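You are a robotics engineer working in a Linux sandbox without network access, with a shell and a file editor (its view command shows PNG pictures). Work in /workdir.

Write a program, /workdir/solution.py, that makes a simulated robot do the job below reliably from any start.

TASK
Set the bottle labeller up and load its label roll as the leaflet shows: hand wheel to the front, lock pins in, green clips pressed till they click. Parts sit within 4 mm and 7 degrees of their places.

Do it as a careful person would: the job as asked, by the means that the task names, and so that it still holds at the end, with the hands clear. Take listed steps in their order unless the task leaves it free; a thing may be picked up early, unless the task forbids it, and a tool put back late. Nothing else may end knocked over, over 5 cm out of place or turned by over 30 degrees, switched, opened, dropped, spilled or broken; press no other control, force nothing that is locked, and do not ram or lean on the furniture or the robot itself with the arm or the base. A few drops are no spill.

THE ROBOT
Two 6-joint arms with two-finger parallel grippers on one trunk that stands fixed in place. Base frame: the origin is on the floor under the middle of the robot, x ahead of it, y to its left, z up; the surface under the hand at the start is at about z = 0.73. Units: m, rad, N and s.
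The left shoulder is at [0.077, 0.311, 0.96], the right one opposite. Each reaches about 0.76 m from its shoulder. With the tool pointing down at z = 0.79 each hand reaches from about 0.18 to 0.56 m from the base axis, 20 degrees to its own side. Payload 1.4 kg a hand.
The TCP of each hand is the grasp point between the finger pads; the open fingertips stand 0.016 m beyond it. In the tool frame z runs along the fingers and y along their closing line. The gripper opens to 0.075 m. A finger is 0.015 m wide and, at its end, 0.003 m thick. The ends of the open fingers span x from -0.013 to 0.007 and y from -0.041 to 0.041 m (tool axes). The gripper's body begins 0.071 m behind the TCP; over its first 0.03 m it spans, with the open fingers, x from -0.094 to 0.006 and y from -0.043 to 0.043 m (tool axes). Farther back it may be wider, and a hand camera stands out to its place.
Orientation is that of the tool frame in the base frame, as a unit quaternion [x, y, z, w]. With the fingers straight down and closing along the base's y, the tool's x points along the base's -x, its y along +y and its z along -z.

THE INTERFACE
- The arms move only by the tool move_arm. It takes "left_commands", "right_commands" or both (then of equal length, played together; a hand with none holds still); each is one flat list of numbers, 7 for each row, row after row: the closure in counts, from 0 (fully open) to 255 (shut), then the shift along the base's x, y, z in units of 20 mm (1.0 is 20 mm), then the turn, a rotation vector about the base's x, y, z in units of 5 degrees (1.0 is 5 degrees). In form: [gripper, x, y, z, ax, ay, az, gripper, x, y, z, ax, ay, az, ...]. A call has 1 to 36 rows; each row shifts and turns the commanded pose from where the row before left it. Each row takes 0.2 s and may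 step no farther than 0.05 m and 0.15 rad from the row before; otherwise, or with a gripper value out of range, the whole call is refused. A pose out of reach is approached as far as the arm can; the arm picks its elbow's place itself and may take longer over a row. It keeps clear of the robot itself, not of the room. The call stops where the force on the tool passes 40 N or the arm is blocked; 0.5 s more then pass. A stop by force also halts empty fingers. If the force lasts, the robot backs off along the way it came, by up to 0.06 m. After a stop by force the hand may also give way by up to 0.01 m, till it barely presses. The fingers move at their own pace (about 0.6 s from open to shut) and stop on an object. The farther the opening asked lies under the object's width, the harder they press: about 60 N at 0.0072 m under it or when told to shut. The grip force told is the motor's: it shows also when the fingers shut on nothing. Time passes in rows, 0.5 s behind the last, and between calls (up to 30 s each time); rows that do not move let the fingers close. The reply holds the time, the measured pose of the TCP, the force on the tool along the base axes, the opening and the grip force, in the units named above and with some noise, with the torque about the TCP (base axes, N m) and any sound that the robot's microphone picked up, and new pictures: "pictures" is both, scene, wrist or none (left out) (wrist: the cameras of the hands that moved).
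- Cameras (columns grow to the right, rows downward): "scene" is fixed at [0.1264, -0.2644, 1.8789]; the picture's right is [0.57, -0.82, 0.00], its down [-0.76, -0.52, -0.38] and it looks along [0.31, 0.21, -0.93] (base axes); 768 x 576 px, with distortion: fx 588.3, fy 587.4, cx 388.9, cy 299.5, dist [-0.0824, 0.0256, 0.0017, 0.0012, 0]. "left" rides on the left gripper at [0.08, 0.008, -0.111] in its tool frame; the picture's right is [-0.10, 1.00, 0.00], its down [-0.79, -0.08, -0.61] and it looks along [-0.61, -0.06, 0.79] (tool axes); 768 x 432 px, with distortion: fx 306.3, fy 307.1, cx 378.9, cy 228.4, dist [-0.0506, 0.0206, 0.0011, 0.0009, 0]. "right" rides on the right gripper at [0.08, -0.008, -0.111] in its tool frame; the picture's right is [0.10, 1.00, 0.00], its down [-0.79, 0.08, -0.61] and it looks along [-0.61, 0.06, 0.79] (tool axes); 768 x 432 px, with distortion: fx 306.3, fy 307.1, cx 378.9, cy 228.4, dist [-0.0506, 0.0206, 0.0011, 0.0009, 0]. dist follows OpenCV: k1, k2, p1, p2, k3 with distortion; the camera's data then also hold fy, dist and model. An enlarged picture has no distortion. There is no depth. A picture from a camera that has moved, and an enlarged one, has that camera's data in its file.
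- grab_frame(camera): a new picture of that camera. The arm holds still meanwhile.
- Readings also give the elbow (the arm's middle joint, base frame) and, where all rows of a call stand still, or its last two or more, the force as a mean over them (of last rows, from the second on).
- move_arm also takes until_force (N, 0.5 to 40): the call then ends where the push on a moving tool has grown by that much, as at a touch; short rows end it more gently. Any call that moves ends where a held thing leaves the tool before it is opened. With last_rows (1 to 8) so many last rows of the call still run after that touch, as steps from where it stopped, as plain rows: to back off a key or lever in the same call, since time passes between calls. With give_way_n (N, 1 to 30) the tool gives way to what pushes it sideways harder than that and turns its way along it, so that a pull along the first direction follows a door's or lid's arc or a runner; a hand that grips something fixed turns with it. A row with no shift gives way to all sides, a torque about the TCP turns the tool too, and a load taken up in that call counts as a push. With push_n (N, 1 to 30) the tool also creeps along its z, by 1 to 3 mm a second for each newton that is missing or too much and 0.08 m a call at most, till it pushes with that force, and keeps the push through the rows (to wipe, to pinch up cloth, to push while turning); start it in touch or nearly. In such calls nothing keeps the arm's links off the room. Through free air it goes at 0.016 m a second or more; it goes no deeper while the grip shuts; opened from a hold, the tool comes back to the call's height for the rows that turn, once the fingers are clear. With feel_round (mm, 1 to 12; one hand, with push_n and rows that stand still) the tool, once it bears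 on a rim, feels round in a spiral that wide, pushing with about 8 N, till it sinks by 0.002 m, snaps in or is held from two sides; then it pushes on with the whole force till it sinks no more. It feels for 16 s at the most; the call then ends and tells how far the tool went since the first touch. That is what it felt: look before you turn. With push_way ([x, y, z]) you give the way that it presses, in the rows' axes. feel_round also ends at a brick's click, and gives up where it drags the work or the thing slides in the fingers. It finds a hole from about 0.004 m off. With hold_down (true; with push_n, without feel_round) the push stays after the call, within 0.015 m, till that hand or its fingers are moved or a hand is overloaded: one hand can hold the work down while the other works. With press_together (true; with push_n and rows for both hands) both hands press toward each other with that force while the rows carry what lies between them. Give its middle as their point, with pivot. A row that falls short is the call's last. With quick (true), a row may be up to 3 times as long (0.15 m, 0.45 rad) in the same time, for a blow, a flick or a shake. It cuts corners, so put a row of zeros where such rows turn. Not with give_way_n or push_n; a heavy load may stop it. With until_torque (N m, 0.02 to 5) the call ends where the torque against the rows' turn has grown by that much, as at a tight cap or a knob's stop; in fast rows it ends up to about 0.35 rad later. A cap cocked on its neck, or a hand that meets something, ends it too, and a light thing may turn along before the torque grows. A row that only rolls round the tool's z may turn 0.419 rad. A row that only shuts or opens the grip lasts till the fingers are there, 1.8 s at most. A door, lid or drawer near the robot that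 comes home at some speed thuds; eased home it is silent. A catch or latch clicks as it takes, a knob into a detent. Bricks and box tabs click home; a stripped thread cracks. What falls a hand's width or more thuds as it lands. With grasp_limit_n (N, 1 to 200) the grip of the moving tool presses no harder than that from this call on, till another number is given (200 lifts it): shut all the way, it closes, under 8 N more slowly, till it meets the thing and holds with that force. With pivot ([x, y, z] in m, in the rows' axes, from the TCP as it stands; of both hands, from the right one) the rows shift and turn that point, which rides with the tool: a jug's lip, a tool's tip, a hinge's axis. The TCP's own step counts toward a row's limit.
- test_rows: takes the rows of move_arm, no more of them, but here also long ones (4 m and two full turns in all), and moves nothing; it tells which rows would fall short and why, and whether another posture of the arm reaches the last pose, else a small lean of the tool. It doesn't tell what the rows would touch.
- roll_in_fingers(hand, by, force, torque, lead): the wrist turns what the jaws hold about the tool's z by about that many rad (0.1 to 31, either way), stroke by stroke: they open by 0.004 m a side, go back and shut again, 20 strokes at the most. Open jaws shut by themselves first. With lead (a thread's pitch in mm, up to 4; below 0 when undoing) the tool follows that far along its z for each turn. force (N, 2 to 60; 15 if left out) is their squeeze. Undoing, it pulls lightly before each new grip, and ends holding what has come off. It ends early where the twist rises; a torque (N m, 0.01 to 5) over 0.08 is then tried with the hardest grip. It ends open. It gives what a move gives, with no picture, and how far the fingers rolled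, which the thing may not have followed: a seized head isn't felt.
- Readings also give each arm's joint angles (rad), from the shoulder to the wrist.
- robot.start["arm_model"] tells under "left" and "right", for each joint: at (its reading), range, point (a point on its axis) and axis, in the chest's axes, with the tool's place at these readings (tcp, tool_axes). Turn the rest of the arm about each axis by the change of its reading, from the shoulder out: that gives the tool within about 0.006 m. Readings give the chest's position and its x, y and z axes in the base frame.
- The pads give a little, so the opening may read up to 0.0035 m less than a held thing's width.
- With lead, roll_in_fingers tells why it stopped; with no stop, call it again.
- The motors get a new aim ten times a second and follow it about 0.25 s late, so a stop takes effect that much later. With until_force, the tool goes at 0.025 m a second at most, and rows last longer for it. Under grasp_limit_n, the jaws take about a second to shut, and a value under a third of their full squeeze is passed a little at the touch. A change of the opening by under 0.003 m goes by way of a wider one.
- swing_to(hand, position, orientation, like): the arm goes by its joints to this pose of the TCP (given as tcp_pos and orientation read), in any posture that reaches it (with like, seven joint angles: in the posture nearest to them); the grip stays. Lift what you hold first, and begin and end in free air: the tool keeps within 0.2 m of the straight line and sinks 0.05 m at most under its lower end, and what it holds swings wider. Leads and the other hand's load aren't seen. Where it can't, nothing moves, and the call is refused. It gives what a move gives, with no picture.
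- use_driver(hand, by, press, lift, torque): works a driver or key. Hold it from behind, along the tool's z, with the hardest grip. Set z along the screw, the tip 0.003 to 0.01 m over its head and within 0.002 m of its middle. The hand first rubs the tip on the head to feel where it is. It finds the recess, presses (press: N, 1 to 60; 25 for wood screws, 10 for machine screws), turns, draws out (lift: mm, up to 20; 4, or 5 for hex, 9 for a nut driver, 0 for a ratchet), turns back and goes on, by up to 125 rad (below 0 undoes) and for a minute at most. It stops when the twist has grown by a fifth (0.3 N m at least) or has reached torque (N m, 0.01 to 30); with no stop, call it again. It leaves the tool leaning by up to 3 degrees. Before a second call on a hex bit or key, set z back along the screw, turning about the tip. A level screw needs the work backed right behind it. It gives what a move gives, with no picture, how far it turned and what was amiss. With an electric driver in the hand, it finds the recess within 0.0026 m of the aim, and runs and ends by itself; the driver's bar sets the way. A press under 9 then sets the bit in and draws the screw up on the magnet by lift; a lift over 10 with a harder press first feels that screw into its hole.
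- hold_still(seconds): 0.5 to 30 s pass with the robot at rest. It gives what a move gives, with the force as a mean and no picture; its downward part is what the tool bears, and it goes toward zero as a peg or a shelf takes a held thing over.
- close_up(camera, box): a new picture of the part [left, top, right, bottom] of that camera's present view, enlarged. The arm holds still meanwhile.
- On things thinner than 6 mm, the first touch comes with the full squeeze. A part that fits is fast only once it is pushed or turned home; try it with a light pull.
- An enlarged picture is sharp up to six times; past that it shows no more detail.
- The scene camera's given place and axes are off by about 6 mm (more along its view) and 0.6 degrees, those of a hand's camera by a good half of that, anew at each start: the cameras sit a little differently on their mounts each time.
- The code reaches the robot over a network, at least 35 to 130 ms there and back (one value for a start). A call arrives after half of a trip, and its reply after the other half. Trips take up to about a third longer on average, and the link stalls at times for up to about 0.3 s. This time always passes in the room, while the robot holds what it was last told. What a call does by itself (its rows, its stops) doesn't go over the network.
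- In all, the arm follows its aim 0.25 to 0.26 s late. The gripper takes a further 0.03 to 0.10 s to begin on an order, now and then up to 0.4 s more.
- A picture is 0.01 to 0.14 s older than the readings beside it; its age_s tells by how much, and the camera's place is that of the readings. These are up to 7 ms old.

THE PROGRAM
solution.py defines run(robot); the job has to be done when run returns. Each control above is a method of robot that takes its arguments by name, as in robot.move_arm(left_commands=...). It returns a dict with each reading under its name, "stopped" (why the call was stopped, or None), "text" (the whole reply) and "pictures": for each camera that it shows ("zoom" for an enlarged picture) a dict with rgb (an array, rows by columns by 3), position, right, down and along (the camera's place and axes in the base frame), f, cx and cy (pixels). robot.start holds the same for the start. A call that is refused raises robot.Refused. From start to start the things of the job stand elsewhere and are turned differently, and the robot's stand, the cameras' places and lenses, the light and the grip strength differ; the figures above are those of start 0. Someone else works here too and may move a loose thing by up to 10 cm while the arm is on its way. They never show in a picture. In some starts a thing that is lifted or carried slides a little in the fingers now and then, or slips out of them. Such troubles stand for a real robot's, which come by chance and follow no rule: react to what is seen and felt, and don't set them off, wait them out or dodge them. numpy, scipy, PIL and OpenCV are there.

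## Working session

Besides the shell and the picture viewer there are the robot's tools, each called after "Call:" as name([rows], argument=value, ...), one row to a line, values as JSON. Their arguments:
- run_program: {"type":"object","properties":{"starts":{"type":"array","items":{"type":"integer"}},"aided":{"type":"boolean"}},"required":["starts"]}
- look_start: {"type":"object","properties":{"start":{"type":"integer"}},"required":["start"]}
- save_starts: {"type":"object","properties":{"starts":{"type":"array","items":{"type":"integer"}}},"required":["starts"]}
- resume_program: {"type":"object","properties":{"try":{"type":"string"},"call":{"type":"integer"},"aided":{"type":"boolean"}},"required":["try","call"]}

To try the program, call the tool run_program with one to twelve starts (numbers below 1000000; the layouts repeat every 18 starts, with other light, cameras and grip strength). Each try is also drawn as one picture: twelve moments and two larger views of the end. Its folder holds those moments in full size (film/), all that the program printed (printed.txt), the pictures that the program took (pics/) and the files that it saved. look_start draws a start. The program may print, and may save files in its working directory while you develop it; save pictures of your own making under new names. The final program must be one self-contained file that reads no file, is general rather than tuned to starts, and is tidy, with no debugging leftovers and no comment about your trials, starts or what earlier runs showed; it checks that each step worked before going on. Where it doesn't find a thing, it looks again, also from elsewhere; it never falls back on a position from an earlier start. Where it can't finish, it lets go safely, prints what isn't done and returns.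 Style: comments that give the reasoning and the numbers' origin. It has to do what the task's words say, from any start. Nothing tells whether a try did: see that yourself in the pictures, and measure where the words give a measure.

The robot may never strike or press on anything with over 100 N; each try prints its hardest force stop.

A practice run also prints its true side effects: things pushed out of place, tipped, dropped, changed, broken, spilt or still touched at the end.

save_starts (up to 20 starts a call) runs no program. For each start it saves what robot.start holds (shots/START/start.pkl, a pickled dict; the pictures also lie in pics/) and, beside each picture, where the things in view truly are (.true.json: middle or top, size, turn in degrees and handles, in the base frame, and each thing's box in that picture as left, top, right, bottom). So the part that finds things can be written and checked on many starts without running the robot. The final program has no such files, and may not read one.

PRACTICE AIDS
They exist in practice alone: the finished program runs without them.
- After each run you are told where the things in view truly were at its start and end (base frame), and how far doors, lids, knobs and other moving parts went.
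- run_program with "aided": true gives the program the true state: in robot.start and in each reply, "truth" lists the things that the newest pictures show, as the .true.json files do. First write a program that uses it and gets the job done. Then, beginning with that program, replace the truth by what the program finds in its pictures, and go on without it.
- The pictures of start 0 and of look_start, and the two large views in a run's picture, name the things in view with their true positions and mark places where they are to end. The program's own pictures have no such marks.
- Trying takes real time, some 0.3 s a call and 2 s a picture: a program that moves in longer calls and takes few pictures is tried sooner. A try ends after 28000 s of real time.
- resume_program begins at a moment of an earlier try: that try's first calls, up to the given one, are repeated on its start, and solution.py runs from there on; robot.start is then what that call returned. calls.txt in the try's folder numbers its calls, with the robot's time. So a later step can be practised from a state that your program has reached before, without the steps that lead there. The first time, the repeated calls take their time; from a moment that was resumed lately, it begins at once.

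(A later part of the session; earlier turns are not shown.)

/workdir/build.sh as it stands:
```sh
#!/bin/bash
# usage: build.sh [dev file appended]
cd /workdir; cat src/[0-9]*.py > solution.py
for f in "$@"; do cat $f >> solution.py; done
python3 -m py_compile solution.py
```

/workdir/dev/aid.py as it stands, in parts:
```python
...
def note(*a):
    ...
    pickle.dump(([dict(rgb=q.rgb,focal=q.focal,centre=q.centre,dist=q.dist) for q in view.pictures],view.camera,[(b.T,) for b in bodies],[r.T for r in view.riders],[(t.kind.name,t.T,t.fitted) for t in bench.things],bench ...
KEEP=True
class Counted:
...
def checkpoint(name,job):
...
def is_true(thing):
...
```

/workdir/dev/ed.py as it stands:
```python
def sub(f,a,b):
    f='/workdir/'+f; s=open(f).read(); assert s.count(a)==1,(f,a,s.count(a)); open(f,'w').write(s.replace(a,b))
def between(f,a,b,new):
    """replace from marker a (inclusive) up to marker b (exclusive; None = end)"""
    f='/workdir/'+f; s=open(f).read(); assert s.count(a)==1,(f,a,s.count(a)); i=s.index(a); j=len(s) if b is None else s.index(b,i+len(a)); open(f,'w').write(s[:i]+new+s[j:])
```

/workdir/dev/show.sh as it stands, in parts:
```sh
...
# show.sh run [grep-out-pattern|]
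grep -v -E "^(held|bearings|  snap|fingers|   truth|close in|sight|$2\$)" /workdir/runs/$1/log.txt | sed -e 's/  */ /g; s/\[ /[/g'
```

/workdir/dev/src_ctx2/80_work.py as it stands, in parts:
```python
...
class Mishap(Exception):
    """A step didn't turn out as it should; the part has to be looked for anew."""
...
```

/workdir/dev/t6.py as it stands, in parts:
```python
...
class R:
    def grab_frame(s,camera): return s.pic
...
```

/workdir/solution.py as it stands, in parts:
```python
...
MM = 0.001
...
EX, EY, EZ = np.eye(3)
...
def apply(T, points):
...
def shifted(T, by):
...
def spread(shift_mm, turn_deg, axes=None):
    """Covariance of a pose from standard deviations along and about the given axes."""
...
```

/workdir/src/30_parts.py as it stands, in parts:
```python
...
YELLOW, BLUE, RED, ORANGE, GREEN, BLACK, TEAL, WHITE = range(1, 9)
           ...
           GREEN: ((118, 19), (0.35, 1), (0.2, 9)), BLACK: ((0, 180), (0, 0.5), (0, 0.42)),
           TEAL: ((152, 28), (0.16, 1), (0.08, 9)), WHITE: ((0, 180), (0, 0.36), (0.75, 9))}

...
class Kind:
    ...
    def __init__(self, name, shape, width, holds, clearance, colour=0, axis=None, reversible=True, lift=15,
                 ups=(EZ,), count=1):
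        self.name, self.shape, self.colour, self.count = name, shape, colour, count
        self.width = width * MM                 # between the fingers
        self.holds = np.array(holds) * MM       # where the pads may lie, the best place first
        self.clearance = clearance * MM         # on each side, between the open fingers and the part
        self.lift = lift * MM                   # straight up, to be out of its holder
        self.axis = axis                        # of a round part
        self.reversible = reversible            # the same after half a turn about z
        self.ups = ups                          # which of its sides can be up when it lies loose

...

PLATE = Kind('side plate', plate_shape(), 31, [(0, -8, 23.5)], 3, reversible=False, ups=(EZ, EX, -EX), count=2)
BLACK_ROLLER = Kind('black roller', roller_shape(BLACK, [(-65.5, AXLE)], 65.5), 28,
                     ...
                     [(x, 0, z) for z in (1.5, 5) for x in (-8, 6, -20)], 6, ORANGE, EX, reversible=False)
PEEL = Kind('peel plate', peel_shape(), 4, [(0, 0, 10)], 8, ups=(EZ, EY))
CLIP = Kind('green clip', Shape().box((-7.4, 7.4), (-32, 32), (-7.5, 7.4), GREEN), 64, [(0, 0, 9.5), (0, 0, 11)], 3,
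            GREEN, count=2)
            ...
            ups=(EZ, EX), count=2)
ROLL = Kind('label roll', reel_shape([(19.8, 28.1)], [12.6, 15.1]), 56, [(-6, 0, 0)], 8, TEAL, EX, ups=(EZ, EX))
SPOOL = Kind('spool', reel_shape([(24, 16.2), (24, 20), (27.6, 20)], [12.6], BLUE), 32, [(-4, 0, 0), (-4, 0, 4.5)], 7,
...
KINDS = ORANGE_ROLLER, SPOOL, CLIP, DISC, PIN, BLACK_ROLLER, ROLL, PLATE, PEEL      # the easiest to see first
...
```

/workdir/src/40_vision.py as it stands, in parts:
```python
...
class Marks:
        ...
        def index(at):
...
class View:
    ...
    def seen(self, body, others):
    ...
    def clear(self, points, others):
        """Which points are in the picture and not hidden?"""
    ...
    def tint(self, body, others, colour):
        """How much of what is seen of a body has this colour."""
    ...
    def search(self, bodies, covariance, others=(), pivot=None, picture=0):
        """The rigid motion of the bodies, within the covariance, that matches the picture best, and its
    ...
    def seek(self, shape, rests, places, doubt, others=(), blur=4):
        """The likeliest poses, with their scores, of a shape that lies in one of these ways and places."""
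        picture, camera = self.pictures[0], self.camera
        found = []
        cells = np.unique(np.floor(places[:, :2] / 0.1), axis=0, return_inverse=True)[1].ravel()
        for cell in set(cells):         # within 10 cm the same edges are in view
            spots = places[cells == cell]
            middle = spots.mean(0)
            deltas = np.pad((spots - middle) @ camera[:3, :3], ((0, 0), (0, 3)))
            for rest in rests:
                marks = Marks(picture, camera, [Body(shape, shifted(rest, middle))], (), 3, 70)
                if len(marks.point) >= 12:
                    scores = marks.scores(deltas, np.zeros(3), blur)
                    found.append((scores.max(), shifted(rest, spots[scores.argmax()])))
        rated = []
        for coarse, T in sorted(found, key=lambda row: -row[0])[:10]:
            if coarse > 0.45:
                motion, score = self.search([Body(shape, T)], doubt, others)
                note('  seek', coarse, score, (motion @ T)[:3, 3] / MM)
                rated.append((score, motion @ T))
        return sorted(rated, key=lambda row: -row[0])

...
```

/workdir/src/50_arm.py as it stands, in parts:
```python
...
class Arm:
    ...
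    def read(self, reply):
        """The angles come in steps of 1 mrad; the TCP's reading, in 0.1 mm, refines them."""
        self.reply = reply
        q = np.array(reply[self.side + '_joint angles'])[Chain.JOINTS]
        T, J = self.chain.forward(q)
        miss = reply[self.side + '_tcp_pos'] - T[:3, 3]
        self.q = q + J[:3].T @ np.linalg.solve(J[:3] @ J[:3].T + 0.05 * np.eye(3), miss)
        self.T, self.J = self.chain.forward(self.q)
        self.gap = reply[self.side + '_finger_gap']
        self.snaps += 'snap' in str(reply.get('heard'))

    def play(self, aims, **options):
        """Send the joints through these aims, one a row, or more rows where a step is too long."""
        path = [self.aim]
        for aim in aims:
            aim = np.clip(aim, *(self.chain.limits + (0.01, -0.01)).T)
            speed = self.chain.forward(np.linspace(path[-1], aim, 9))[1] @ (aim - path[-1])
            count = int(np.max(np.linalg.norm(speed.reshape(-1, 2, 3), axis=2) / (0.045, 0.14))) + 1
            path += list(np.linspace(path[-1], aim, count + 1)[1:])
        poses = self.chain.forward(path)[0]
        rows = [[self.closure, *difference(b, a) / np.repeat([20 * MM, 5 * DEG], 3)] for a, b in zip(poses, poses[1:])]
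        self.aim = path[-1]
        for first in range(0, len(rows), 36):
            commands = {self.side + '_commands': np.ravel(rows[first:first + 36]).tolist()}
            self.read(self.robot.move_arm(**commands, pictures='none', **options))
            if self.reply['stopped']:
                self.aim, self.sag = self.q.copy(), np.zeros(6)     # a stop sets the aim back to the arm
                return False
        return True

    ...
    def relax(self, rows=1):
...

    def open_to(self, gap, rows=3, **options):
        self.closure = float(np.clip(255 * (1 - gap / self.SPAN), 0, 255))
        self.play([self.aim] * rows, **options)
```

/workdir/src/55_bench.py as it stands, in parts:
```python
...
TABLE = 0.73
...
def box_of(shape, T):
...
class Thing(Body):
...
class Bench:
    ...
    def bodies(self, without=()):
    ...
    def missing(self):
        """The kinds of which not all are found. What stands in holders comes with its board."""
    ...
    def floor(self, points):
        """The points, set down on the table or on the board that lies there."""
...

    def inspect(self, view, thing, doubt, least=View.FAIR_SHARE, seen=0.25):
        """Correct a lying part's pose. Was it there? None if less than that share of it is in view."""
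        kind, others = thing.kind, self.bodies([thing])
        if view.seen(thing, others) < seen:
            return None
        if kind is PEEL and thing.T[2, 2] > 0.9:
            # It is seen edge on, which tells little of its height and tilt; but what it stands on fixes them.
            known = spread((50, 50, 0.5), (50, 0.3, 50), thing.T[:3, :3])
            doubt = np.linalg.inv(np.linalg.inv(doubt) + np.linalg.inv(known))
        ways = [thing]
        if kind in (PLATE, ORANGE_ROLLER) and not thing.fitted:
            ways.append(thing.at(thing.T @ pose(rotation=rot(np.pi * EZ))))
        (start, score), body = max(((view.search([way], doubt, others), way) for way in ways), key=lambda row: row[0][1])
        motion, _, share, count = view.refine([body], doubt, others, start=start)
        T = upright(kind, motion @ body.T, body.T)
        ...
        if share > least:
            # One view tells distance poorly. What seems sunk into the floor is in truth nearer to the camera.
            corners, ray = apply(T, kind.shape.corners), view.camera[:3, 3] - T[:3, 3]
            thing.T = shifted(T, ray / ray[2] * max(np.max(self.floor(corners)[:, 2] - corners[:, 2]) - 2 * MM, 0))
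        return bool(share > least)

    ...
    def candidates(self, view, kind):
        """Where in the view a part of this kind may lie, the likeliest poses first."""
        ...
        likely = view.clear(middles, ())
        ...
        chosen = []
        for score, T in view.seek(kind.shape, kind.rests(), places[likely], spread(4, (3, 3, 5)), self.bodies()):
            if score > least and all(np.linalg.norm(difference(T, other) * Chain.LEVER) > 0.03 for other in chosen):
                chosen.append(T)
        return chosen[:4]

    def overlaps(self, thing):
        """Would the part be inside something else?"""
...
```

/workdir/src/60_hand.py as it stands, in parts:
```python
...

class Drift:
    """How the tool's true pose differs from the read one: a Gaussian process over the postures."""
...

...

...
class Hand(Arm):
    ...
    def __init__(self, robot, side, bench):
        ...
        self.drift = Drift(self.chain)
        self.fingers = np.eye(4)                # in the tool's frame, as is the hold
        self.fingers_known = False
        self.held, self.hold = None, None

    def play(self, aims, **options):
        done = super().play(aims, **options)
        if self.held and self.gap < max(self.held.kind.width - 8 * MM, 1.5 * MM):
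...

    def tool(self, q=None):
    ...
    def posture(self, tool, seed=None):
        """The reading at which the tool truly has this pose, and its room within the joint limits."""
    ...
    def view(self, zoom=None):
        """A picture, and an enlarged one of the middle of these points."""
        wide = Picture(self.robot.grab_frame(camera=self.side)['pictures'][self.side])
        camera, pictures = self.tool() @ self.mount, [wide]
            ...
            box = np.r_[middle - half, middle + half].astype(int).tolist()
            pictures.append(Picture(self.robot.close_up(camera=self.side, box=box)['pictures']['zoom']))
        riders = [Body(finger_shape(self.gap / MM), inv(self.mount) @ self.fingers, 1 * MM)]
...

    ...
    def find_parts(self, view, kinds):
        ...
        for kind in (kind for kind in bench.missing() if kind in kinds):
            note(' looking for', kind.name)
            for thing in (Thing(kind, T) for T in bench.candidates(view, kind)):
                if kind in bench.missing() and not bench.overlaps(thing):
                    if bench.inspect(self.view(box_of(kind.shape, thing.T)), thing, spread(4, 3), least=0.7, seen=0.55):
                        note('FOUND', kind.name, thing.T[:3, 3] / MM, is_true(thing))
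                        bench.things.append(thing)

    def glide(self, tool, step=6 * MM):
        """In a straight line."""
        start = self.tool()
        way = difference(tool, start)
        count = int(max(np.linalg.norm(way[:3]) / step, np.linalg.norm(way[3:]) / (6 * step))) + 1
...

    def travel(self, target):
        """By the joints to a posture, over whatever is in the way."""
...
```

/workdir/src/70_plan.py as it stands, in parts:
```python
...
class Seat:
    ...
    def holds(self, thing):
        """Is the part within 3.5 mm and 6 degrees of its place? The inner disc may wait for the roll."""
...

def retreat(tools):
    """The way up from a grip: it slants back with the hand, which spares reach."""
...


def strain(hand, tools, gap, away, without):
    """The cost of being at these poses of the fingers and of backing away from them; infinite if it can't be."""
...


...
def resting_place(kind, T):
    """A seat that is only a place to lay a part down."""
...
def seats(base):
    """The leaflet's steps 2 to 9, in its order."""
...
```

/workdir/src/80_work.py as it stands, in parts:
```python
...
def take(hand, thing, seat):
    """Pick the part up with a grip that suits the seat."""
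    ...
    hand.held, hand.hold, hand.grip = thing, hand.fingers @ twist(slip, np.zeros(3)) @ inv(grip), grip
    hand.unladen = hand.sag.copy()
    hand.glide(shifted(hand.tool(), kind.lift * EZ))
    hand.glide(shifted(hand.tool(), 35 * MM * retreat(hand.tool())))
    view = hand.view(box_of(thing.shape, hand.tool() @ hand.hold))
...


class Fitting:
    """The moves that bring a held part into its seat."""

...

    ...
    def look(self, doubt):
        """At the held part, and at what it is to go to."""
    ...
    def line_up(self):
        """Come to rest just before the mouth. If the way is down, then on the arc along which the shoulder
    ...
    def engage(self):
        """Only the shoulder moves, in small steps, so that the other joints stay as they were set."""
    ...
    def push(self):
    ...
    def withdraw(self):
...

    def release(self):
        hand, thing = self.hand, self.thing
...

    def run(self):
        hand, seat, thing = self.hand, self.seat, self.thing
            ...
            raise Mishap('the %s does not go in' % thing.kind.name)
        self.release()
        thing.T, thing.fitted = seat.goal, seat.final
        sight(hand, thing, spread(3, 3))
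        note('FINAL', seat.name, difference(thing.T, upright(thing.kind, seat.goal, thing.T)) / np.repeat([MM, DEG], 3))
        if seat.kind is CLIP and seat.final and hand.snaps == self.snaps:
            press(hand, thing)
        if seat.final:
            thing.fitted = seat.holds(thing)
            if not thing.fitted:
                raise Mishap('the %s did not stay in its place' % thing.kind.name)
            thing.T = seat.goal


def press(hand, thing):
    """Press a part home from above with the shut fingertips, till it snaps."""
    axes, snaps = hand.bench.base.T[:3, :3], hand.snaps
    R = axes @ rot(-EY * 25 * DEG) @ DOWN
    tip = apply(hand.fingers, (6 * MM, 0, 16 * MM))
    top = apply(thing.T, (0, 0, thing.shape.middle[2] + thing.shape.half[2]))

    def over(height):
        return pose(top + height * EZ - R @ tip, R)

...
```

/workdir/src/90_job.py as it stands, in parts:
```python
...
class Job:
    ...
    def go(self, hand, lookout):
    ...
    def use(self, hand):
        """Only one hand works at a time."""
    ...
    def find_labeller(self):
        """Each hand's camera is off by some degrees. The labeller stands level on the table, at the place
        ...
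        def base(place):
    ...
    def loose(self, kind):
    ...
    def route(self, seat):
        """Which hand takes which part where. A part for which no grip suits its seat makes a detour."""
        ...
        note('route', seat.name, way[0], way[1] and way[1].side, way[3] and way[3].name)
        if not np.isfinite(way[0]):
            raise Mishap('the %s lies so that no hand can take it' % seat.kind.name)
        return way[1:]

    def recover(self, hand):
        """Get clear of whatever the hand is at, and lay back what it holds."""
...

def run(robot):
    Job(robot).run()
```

```bash
cd /workdir; head -1 runs/024_start0/log.txt; for s in 0 1 2 3 5 13 15 16; do echo "-- $s"; grep -E "^(sight|FOUND|MISSING|==|Trace)" runs/024_start$s/log.txt | sed -e 's/\] \[.*//; s/sight //; s/  */ /g; s/^FOUND.*\]/      =>/' | awk '{ if ($1=="=>") printf " %s", $0; else printf "\n%s", $0 }' | sed 's/  */ /g'; echo; done; python3 -c "
import pstats; pstats.Stats('runs/024_start2/prof.out').sort_stats('cumtime').print_stats(22)" | tail -26 | cut -c1-130
```

```text
{'OPENBLAS_NUM_THREADS': '1', 'OMP_NUM_THREADS': '1'} 2
-- 0

spool 0.76 374 score 0.93 seen 0.94 tint 0.99 0.00 [602.9 300.5 751.6 => TRUE
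label roll 0.98 516 score 0.81 seen 0.95 tint 0.22 0.64 [375.1 352.6 764.8 => TRUE
orange roller 0.82 466 score 0.95 seen 0.94 tint 0.78 0.01 [ 405. -274.4 752.5 => TRUE
green clip 0.95 219 score 1.10 seen 0.69 tint 0.99 0.00 [ 511. -176. 742.8 => TRUE
green clip 0.76 188 score 1.16 seen 0.76 tint 0.99 0.01 [ 559.4 -174.9 750. => TRUE
black roller 0.86 380 score 0.97 seen 1.00 tint 0.94 0.01 [ 400.6 -387.6 739.9 => TRUE
== checkpoint survey call 30 t 67.10 cpu 46 19:27:21
MISSING [] 2
-- 1

label roll 0.84 351 score 0.78 seen 0.82 tint 0.21 0.46 [495.5 234. 767.6 => TRUE
spool 0.74 613 score 0.74 seen 1.00 tint 1.00 0.01 [344.1 108.2 751.9 => TRUE
black roller 0.87 454 score 0.90 seen 1.00 tint 0.97 0.01 [357.1 -55.2 740.3 => TRUE
orange roller 0.85 481 score 0.96 seen 0.94 tint 0.77 0.01 [ 482.9 -460.7 749. => TRUE
green clip 0.64 170 score 0.88 seen 0.55 tint 0.77 0.00 [ 555. -309.2 743.2
green clip 0.55 144 score 0.88 seen 0.67 tint 0.98 0.00 [ 560.2 -290.7 739.5
green clip 0.99 208 score 1.25 seen 0.72 tint 1.00 0.00 [ 556.3 -280.4 743. => TRUE
green clip 0.93 208 score 1.13 seen 0.79 tint 1.00 0.00 [ 624.1 -249.6 740.2 => TRUE
== checkpoint survey call 54 t 112.60 cpu 52 19:27:41
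MISSING [] 2
-- 2

label roll 0.96 385 score 0.81 seen 0.78 tint 0.18 0.19 [438.5 304.4 759.6 => TRUE
spool 0.83 501 score 0.93 seen 1.00 tint 0.95 0.00 [389.7 48.3 741.1 => TRUE
black roller 0.88 341 score 0.92 seen 0.96 tint 0.96 0.01 [ 467. -444.3 749.7 => TRUE
green clip 0.98 210 score 1.26 seen 0.72 tint 1.00 0.00 [ 545.1 -274.3 744.3 => TRUE
orange roller 0.83 450 score 0.95 seen 0.80 tint 0.67 0.00 [ 663.4 -407.5 748. => TRUE
== checkpoint survey call 56 t 131.80 cpu 59 19:27:41
MISSING ['green clip'] 2
-- 3

green clip 0.49 142 score 0.70 seen 1.00 tint 1.00 0.00 [677.3 525.3 735.1
label roll 0.94 453 score 0.80 seen 0.93 tint 0.13 0.49 [478.5 168.2 761.2 => TRUE
spool 0.88 417 score 0.98 seen 1.00 tint 0.99 0.00 [373.6 -3.7 747.7 => TRUE
orange roller 0.82 552 score 0.98 seen 0.98 tint 0.78 0.01 [ 401.6 -592.3 744.1 => TRUE
green clip 0.95 215 score 1.16 seen 0.71 tint 1.00 0.00 [ 541.8 -348.3 743.9 => TRUE
green clip 0.89 198 score 1.07 seen 0.80 tint 0.98 0.00 [ 619.2 -354.4 743. => TRUE
black roller 0.87 551 score 0.82 seen 1.00 tint 0.98 0.01 [ 319.1 -444.6 742.8 => TRUE
== checkpoint survey call 32 t 73.00 cpu 48 19:27:23
MISSING [] 2
-- 5

label roll 0.77 252 score 0.78 seen 0.76 tint 0.17 0.00 [579.4 507.4 752. => FALSE? 363
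spool 0.82 418 score 0.94 seen 1.00 tint 1.00 0.00 [613.3 185.7 760.5 => TRUE
orange roller 0.87 640 score 0.95 seen 0.93 tint 0.79 0.00 [ 394.2 -599.6 745.1 => TRUE
green clip 0.92 226 score 1.08 seen 0.79 tint 0.99 0.00 [ 561.3 -354.5 746.1 => TRUE
black roller 0.74 516 score 0.83 seen 1.00 tint 0.92 0.01 [ 396.9 -227.6 738.9 => TRUE
green clip 0.63 198 score 0.85 seen 0.75 tint 0.99 0.00 [ 617.1 -386.9 744.1
green clip 0.96 227 score 1.15 seen 0.70 tint 1.00 0.00 [ 614.4 -377.7 745.1 => TRUE
== checkpoint survey call 54 t 120.30 cpu 58 19:27:41
MISSING [] 2
-- 13

spool 0.67 439 score 0.77 seen 0.97 tint 0.98 0.00 [481. 162.8 759.4
green clip 0.48 165 score 0.87 seen 1.00 tint 0.97 0.00 [694. 424. 739.3
label roll 0.98 505 score 0.82 seen 0.96 tint 0.17 0.52 [407.5 151. 765.6 => TRUE
orange roller 0.84 525 score 0.93 seen 0.98 tint 0.75 0.00 [ 453. -554.2 748.6 => TRUE
green clip 0.97 194 score 1.17 seen 0.72 tint 1.00 0.00 [ 599.8 -372.4 744.9 => TRUE
black roller 0.89 516 score 1.07 seen 0.98 tint 0.98 0.01 [ 369.9 -294.7 741.9 => TRUE
spool 0.92 460 score 1.05 seen 1.00 tint 1.00 0.00 [476.8 163.7 761.3 => TRUE
green clip 0.92 191 score 1.18 seen 0.73 tint 0.99 0.00 [ 539.5 -375.8 746.4 => TRUE
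== checkpoint survey call 60 t 132.30 cpu 61 19:27:46
MISSING [] 2
-- 15

label roll 0.79 165 score 0.84 seen 0.87 tint 0.36 0.57 [487.8 215.6 760.3 => TRUE
spool 0.89 543 score 0.94 seen 1.00 tint 0.98 0.00 [373.6 55.3 748.7 => TRUE
orange roller 0.85 455 score 0.96 seen 0.98 tint 0.78 0.00 [ 443.1 -463.5 758.9 => TRUE
green clip 0.96 289 score 1.19 seen 1.00 tint 1.00 0.00 [ 603.5 -320.2 747.5 => TRUE
green clip 0.93 181 score 1.10 seen 0.74 tint 0.99 0.00 [ 553.4 -310.6 745.4 => TRUE
black roller 0.85 397 score 0.93 seen 1.00 tint 0.97 0.01 [ 405.5 -534.1 742. => TRUE
== checkpoint survey call 30 t 68.40 cpu 47 19:26:55
MISSING [] 2
-- 16

spool 0.91 454 score 1.00 seen 0.92 tint 1.00 0.00 [513.6 198.9 753.3 => TRUE
orange roller 0.87 419 score 0.98 seen 0.95 tint 0.76 0.00 [ 429.3 -462.2 746.8 => TRUE
green clip 0.96 212 score 1.24 seen 0.74 tint 0.94 0.00 [ 599. -281. 751.2 => TRUE
black roller 0.88 566 score 0.93 seen 1.00 tint 0.98 0.01 [ 317.4 -290.1 745.4 => TRUE
label roll 0.97 488 score 0.84 seen 0.96 tint 0.20 0.61 [421.8 217.8 765.9 => TRUE
green clip 0.35 93 score 0.86 seen 0.69 tint 0.98 0.00 [692. 518.3 734.9
green clip 0.95 224 score 1.15 seen 0.76 tint 1.00 0.00 [ 544.3 -258.5 743.8 => TRUE
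== checkpoint survey call 66 t 117.20 cpu 58 19:28:03
MISSING [] 2

   ncalls  tottime  percall  cumtime  percall filename:lineno(function)
        1    0.001    0.001   58.396   58.396 solution.py:1871(run)
       33    0.214    0.006   47.407    1.437 solution.py:674(seek)
        1    0.004    0.004   42.335   42.335 solution.py:1695(search)
        8    0.001    0.000   29.115    3.639 solution.py:696(locate)
     7742    7.159    0.001   28.709    0.004 solution.py:533(scores)
      285    0.397    0.001   24.562    0.086 solution.py:606(search)
     5240    2.067    0.000   22.968    0.004 solution.py:496(__init__)
       12    0.003    0.000   22.299    1.858 solution.py:1156(find_parts)
     2897    0.115    0.000   21.207    0.007 solution.py:619(rate)
       28    0.015    0.001   19.430    0.694 solution.py:1002(candidates)
        1    0.003    0.003   15.969   15.969 solution.py:1669(find_labeller)
       12    0.001    0.000   13.692    1.141 solution.py:982(find_boards)
    23547    8.640    0.000   11.675    0.000 solution.py:418(project)
    10480    0.223    0.000    8.095    0.001 solution.py:511(clear_of)
     9144    3.827    0.000    7.665    0.001 solution.py:206(hides)
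     5320    1.545    0.000    7.053    0.001 solution.py:188(samples)
   295763    6.383    0.000    6.383    0.000 {method 'reduce' of 'numpy.ufunc' objects}
    13030    1.597    0.000    4.754    0.000 solution.py:434(inside)
       12    0.001    0.000    4.730    0.394 solution.py:1124(bearings)
       12    0.000    0.000    4.526    0.377 solution.py:670(fit)
```

```bash
cd /workdir; awk '/looking for/{k=$0} /bearings/{print} /seek/{if(k~/clip/ && $2>0.6) print}' runs/024_start2/log.txt | sed 's/  */ /g' | cut -c1-60 | tail -45;  cd runs/024_start2/pics; ls *_right.png; python3 ../../../dev/tile.py /tmp/a.jpg 3 0.66 1.3 $(ls *_right.png | tail -n +4 | tail -9)
```

```text
bearings 0.79 805 [-2. 5. -0.2 -0.1 -0.3 0.3]
 seek 0.95 0.53 [599.9 614.5 728.4]
 seek 0.95 0.65 [667.9 647.3 732.7]
 seek 0.93 0.66 [662.9 549.3 739.9]
 seek 0.92 0.51 [594.8 614.1 733.1]
 seek 0.91 0.62 [666.2 548.4 737. ]
 seek 0.91 0.54 [680.1 543.3 737. ]
 seek 0.91 0.58 [613. 633.8 738.9]
 seek 0.90 0.54 [599.8 622.5 752. ]
 seek 0.90 0.54 [621.3 624. 733.8]
 seek 0.89 0.49 [661. 630.2 733.7]
bearings 0.78 622 [ 2.2 -0.6 0.5 -0.1 -0.2 -0.1]
 seek 1.32 1.22 [ 546.3 -274.9 743.4]
 seek 1.31 1.20 [ 607.5 -270.4 741.1]
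 seek 1.21 1.13 [ 605.9 -270.9 741.6]
 seek 1.16 1.12 [ 543. -274.8 746.3]
 seek 1.08 0.98 [ 606.8 -273.1 741.1]
 seek 1.05 0.91 [ 543.6 -275.4 745.9]
 seek 0.83 0.86 [ 607.3 -272.9 740.9]
 seek 0.80 0.82 [ 606. -272.5 741.7]
 seek 0.78 0.76 [ 603.9 -291.4 744.5]
 seek 0.76 0.56 [ 594. -293.2 751.9]
bearings 0.79 635 [-1.4 1. 1.9 -0.1 0.2 0. ]
 seek 1.26 0.47 [ 545.6 -273.2 743.6]
 seek 1.07 0.64 [ 547.3 -273.1 740.9]
 seek 1.04 0.68 [ 602.1 -273.5 746.3]
 seek 0.99 0.65 [ 597.9 -277.6 750.7]
 seek 0.92 0.59 [ 605.9 -272.8 740.6]
 seek 0.92 0.54 [ 545.4 -274.5 743.3]
 seek 0.71 0.37 [ 597. -271.7 740.6]
 seek 0.71 0.43 [ 541.8 -286.1 748.7]
 seek 0.65 0.23 [ 545.1 -293.3 745.9]
 seek 0.63 0.17 [ 572.2 -298.1 746.3]
bearings 0.81 741 [-1.6 1.9 -0. -0.1 0. 0.1]
 seek 1.29 0.49 [ 543. -273.8 747.6]
 seek 1.26 0.93 [ 603.5 -273. 744. ]
 seek 1.16 0.95 [ 601.3 -273.3 745.6]
 seek 1.10 0.44 [ 547.7 -277.1 740.8]
 seek 1.07 0.92 [ 605.2 -275.3 742.5]
 seek 0.94 0.64 [ 544.3 -275.3 744.6]
 seek 0.84 0.74 [ 610.7 -276.8 738.1]
 seek 0.75 0.70 [ 607.1 -290.1 741.1]
 seek 0.72 0.77 [ 605.8 -292.4 742.5]
 seek 0.71 0.84 [ 546. -276.1 743.6]
bearings 0.88 621 [-0.2 -1. -3.4 0.5 -0.1 -0.1]
000_right.png
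005_right.png
008_right.png
030_right.png
031_right.png
034_right.png
038_right.png
039_right.png
057_right.png
058_right.png
061_right.png
062_right.png
066_right.png
067_right.png
069_right.png
073_right.png
```

View /tmp/a.jpg

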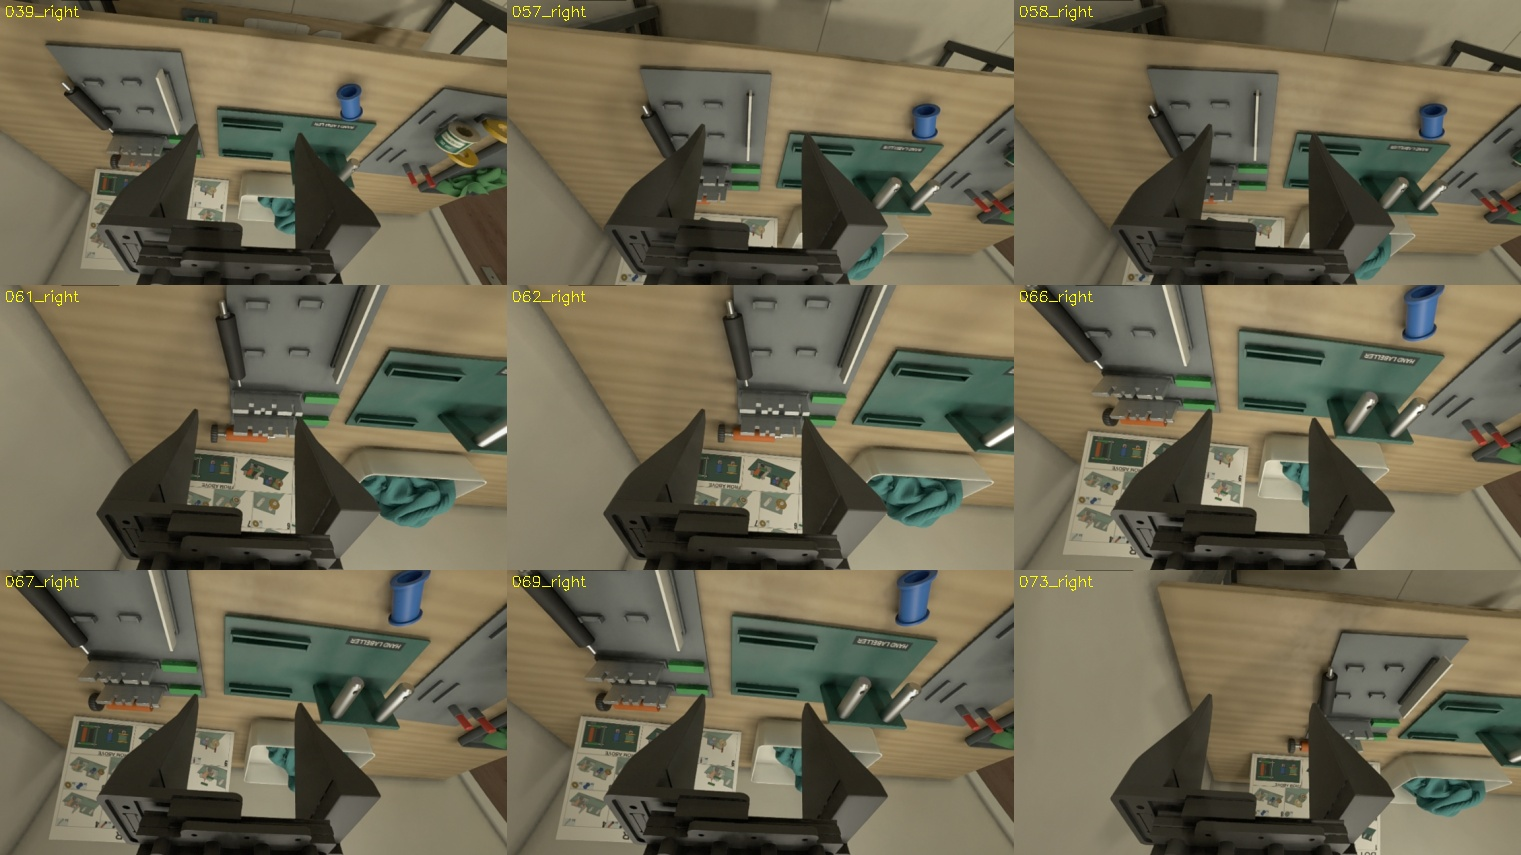

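```bash
cd /workdir; PYTHONPATH=dev python3 - <<'E'
from ed import *
sub('src/30_parts.py','WHITE: ((0, 180), (0, 0.36), (0.75, 9))}','WHITE: ((0, 180), (0, 0.5), (0.75, 9))}')
sub('src/30_parts.py','''                 ups=(EZ,), count=1):
        self.name, self.shape, self.colour, self.count = name, shape, colour, count
''','''                 ups=(EZ,), count=1, tints=None):
        self.name, self.shape, self.colour, self.count = name, shape, colour, count
        self.tints = {colour: 0.5} if tints is None else tints      # the least share of each colour in its face
''')
sub('src/30_parts.py','reversible=False, ups=(EZ, EX, -EX), count=2)','reversible=False, ups=(EZ, EX, -EX), count=2,\n             tints={})')
sub('src/30_parts.py','8, ups=(EZ, EY))','8, ups=(EZ, EY), tints={WHITE: 0.3})')
sub('src/30_parts.py','8, TEAL, EX, ups=(EZ, EX))','8, TEAL, EX, ups=(EZ, EX),\n            tints={TEAL: 0.05, WHITE: 0.12})')
sub('src/55_bench.py','''            # One view tells distance poorly. What seems sunk into the floor is in truth nearer to the camera.
            corners, ray = apply(T, kind.shape.corners), view.camera[:3, 3] - T[:3, 3]
            thing.T = shifted(T, ray / ray[2] * max(np.max(self.floor(corners)[:, 2] - corners[:, 2]) - 2 * MM, 0))
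''','''            thing.T = self.unsunk(view, kind, T, 2 * MM)
''')
sub('src/55_bench.py','''    def inspect(''','''    def unsunk(self, view, kind, T, slack=0):
        """One view tells distance poorly. What seems sunk into the floor is in truth nearer to the camera."""
        corners, ray = apply(T, kind.shape.corners), view.camera[:3, 3] - T[:3, 3]
        return shifted(T, ray / ray[2] * max(np.max(self.floor(corners)[:, 2] - corners[:, 2]) - slack, 0))

    def inspect(''')
sub('src/55_bench.py','''                chosen.append(T)
        return chosen[:4]''','''                chosen.append(T)
        return [self.unsunk(view, kind, T, 1 * MM) for T in chosen[:4]]''')
sub('src/55_bench.py','spread(4, (3, 3, 5)), self.bodies()):','spread((4, 4, 2.5), (3, 3, 5)), self.bodies()):')
between('src/60_hand.py','            note(\' looking for\'','    def glide','''            for thing in (Thing(kind, T) for T in bench.candidates(view, kind)):
                if kind not in bench.missing() or bench.overlaps(thing) or view.seen(thing, bench.bodies()) < 0.45:
                    continue
                close = self.view(box_of(kind.shape, thing.T))
                if (bench.inspect(close, thing, spread((4, 4, 2.5), 3), least=0.7) and not bench.overlaps(thing)
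                        and all(close.tint(thing, bench.bodies(), colour) > share for colour, share in kind.tints.items())):
                    note('FOUND', kind.name, thing.T[:3, 3] / MM, is_true(thing))
                    bench.things.append(thing)

''')
sub('src/40_vision.py','''                note('  seek', coarse, score, (motion @ T)[:3, 3] / MM)
''','')
# listen in every reply
sub('src/50_arm.py','''        self.snaps += 'snap' in str(reply.get('heard'))
''','''
    def call(self, control, **arguments):
        reply = getattr(self.robot, control)(**arguments)
        self.snaps += 'snap' in str(reply.get('heard'))
        return reply
''')
sub('src/50_arm.py',"self.read(self.robot.move_arm(**commands, pictures='none', **options))","self.read(self.call('move_arm', **commands, pictures='none'))")
sub('src/50_arm.py',"def play(self, aims, **options):","def play(self, aims):")
sub('src/50_arm.py',"def open_to(self, gap, rows=3, **options):","def open_to(self, gap, rows=3):")
sub('src/50_arm.py',"self.play([self.aim] * rows, **options)","self.play([self.aim] * rows)")
sub('src/60_hand.py',"""    def play(self, aims, **options):
        done = super().play(aims, **options)""","""    def play(self, aims):
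        done = super().play(aims)""")
sub('src/60_hand.py',"self.robot.grab_frame(camera=self.side)","self.call('grab_frame', camera=self.side)")
sub('src/60_hand.py',"self.robot.close_up(camera=self.side, box=box)","self.call('close_up', camera=self.side, box=box)")
between('src/80_work.py',"        if seat.kind is CLIP and seat.final and hand.snaps == self.snaps:\n","def press(",'''        if seat.final:
            thing.fitted = seat.holds(thing) and (seat.kind is not CLIP or self.click())
            if not thing.fitted:
                raise Mishap('the %s did not stay in its place' % thing.kind.name)
            thing.T = seat.goal

    def click(self):
        """The fingers that hold a clip meet the plate before it snaps, so it is pressed afterwards."""
        for _ in range(3):
            if self.hand.snaps == self.snaps:
                press(self.hand, self.thing)
        # Until it has snapped it stands a millimetre proud.
        return self.seat.holds(self.thing) and (self.hand.snaps > self.snaps or (self.thing.T - self.seat.goal)[2, 3] < 0.5 * MM)


''')
sub('src/80_work.py','''    hand.unladen = hand.sag.copy()
''','''    hand.unladen, hand.taken_at = hand.sag.copy(), hand.tool()
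''')
sub('src/80_work.py','''class Fitting:''','''def put_back(hand):
    """Lay a part down where it was taken. If it can't be guided there by sight, let it go just above."""
    thing = hand.held
    try:
        Fitting(hand, resting_place(thing.kind, thing.T)).run()
    except Mishap:
        if hand.held:
            hand.travel(hand.posture(shifted(hand.taken_at, (thing.kind.lift + 20 * MM) * EZ))[0])
            hand.glide(shifted(hand.taken_at, 6 * MM * EZ))
            hand.let_go()


class Fitting:''')
between('src/80_work.py','    def release(self):','    def run(self):','')
sub('src/80_work.py','        self.release()\n','        hand.let_go()\n')
sub('src/60_hand.py','''    def glide(self''','''    def let_go(self):
        thing, self.held, self.sag = self.held, None, self.unladen
        self.closure = 255 * max(1 - (thing.kind.width + 6 * MM) / self.SPAN, 0)
        self.relax(3)
        self.back_off(40 * MM)

    def back_off(self, distance):
        self.glide(shifted(self.tool(), distance * retreat(self.tool())))

    def glide(self''')
sub('src/60_hand.py','''        self.held, self.hold = None, None
''','''        self.held = None
        self.hold, self.grip = None, None       # the part in the tool's frame; the fingers as meant in the part's
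        self.unladen, self.taken_at = None, None
''')
sub('src/60_hand.py','# in the tool\'s frame, as is the hold','# in the tool\'s frame')
sub('src/80_work.py','hand.glide(shifted(hand.tool(), 35 * MM * retreat(hand.tool())))','hand.back_off(35 * MM)')
s=open('src/70_plan.py').read(); i=s.index('def retreat('); j=s.index('def strain('); r=s[i:j]; open('src/70_plan.py','w').write(s[:i]+s[j:])
sub('src/60_hand.py','class Drift:',r+'class Drift:')
sub('src/90_job.py','''        if not np.isfinite(way[0]):
            raise''','''        if not np.isfinite(way[0]):
            for thing in things:        # it may have been seen wrongly, so it is looked for again
                self.bench.things.remove(thing)
            raise''')
between('src/90_job.py','    def recover(','def run(robot)','''    def recover(self):
        """Get clear of whatever the hand is at, and lay back what it holds."""
        hand = self.busy
        if hand.T[2, 3] < TABLE + 0.15:
            hand.back_off(30 * MM)
        if hand.held:
            put_back(hand)

    def attempt(self, name, step):
        """Try a step until it says that it is done, and set things right after each mishap."""
        troubled = False
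        for _ in range(self.TRIES):
            try:
                if troubled:
                    self.recover()
                troubled = False
                if step():
                    return True
            except Mishap as mishap:
                print('%s: %s' % (name, mishap))
                note('MISHAP', name, mishap)
                checkpoint('m_' + name, self)
                troubled = True
        return False

    def survey(self):
        for hand in self.hands:
            self.busy = hand
            self.go(hand, self.LOOKOUTS[0])
        self.find_labeller()
        self.search(KINDS)
        return True

    def fill(self, seat):
        if not self.loose(seat.kind):
            self.search([seat.kind])
        if not self.loose(seat.kind):
            raise Mishap('the %s was not found' % seat.kind.name)
        hand, thing, place = self.route(seat)
        self.use(hand)
        take(hand, thing, place)
        checkpoint('t_' + seat.name, self)
        Fitting(hand, place).run()
        return place is seat

    def leave(self):
        if self.busy.held:
            self.recover()
        self.go(self.busy, self.LOOKOUTS[0])
        return True

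    def run(self):
        if self.attempt('looking round', self.survey):
            checkpoint('survey', self)
            self.assemble(0)
        else:
            print('Nothing is done.')
        self.attempt('leaving', self.leave)

    def assemble(self, first):
        steps = seats(self.bench.base.T)
        for k, seat in enumerate(steps[first:], first):
            if not self.attempt(seat.name, lambda: self.fill(seat)):
                print('Not done: %s.' % ', '.join(step.name for step in steps[k:]))
                break
            checkpoint('p_' + seat.name, self)


''')
E
cat > dev/full.py <<'E'
@guarded
@profiled
def run(robot):
    Job(Counted(robot)).run()
E
sed -i 's/^KEEP=True/KEEP=False/' dev/aid.py
./build.sh dev/aid.py dev/full.py; python3 -m pyflakes solution.py 2>/dev/null | head; grep -n "release" src/*.py; rm -rf runs/023_start*/s*.pkl
```

```text
(no output)
```

```bash
cd /workdir; PYTHONPATH=dev python3 - <<'E'
from ed import *
between('src/80_work.py','    def run(self):','        hand.let_go()\n        thing.T','''    def attempt(self):
        """Bring the part in, or else back out again."""
        hand, seated = self.hand, False
        hand.glide(hand.tool(self.posture(self.seat.clear, hand.q)))
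        try:
            self.line_up()
            if self.downward:
                self.engage()
            self.push()
            seated = self.seated()
        finally:
            if hand.held and not seated:
                self.withdraw()
        return seated

    def run(self):
        hand, seat, thing = self.hand, self.seat, self.thing
        hand.travel(self.posture((seat.clear[0] + 15, *seat.clear[1:]), None))
        self.look(spread(3.5, 3))
        if not any(self.attempt() for _ in range(5)):
            raise Mishap('the %s does not go in' % thing.kind.name)
''')
E
./build.sh dev/aid.py dev/full.py
```

```text
(no output)
```

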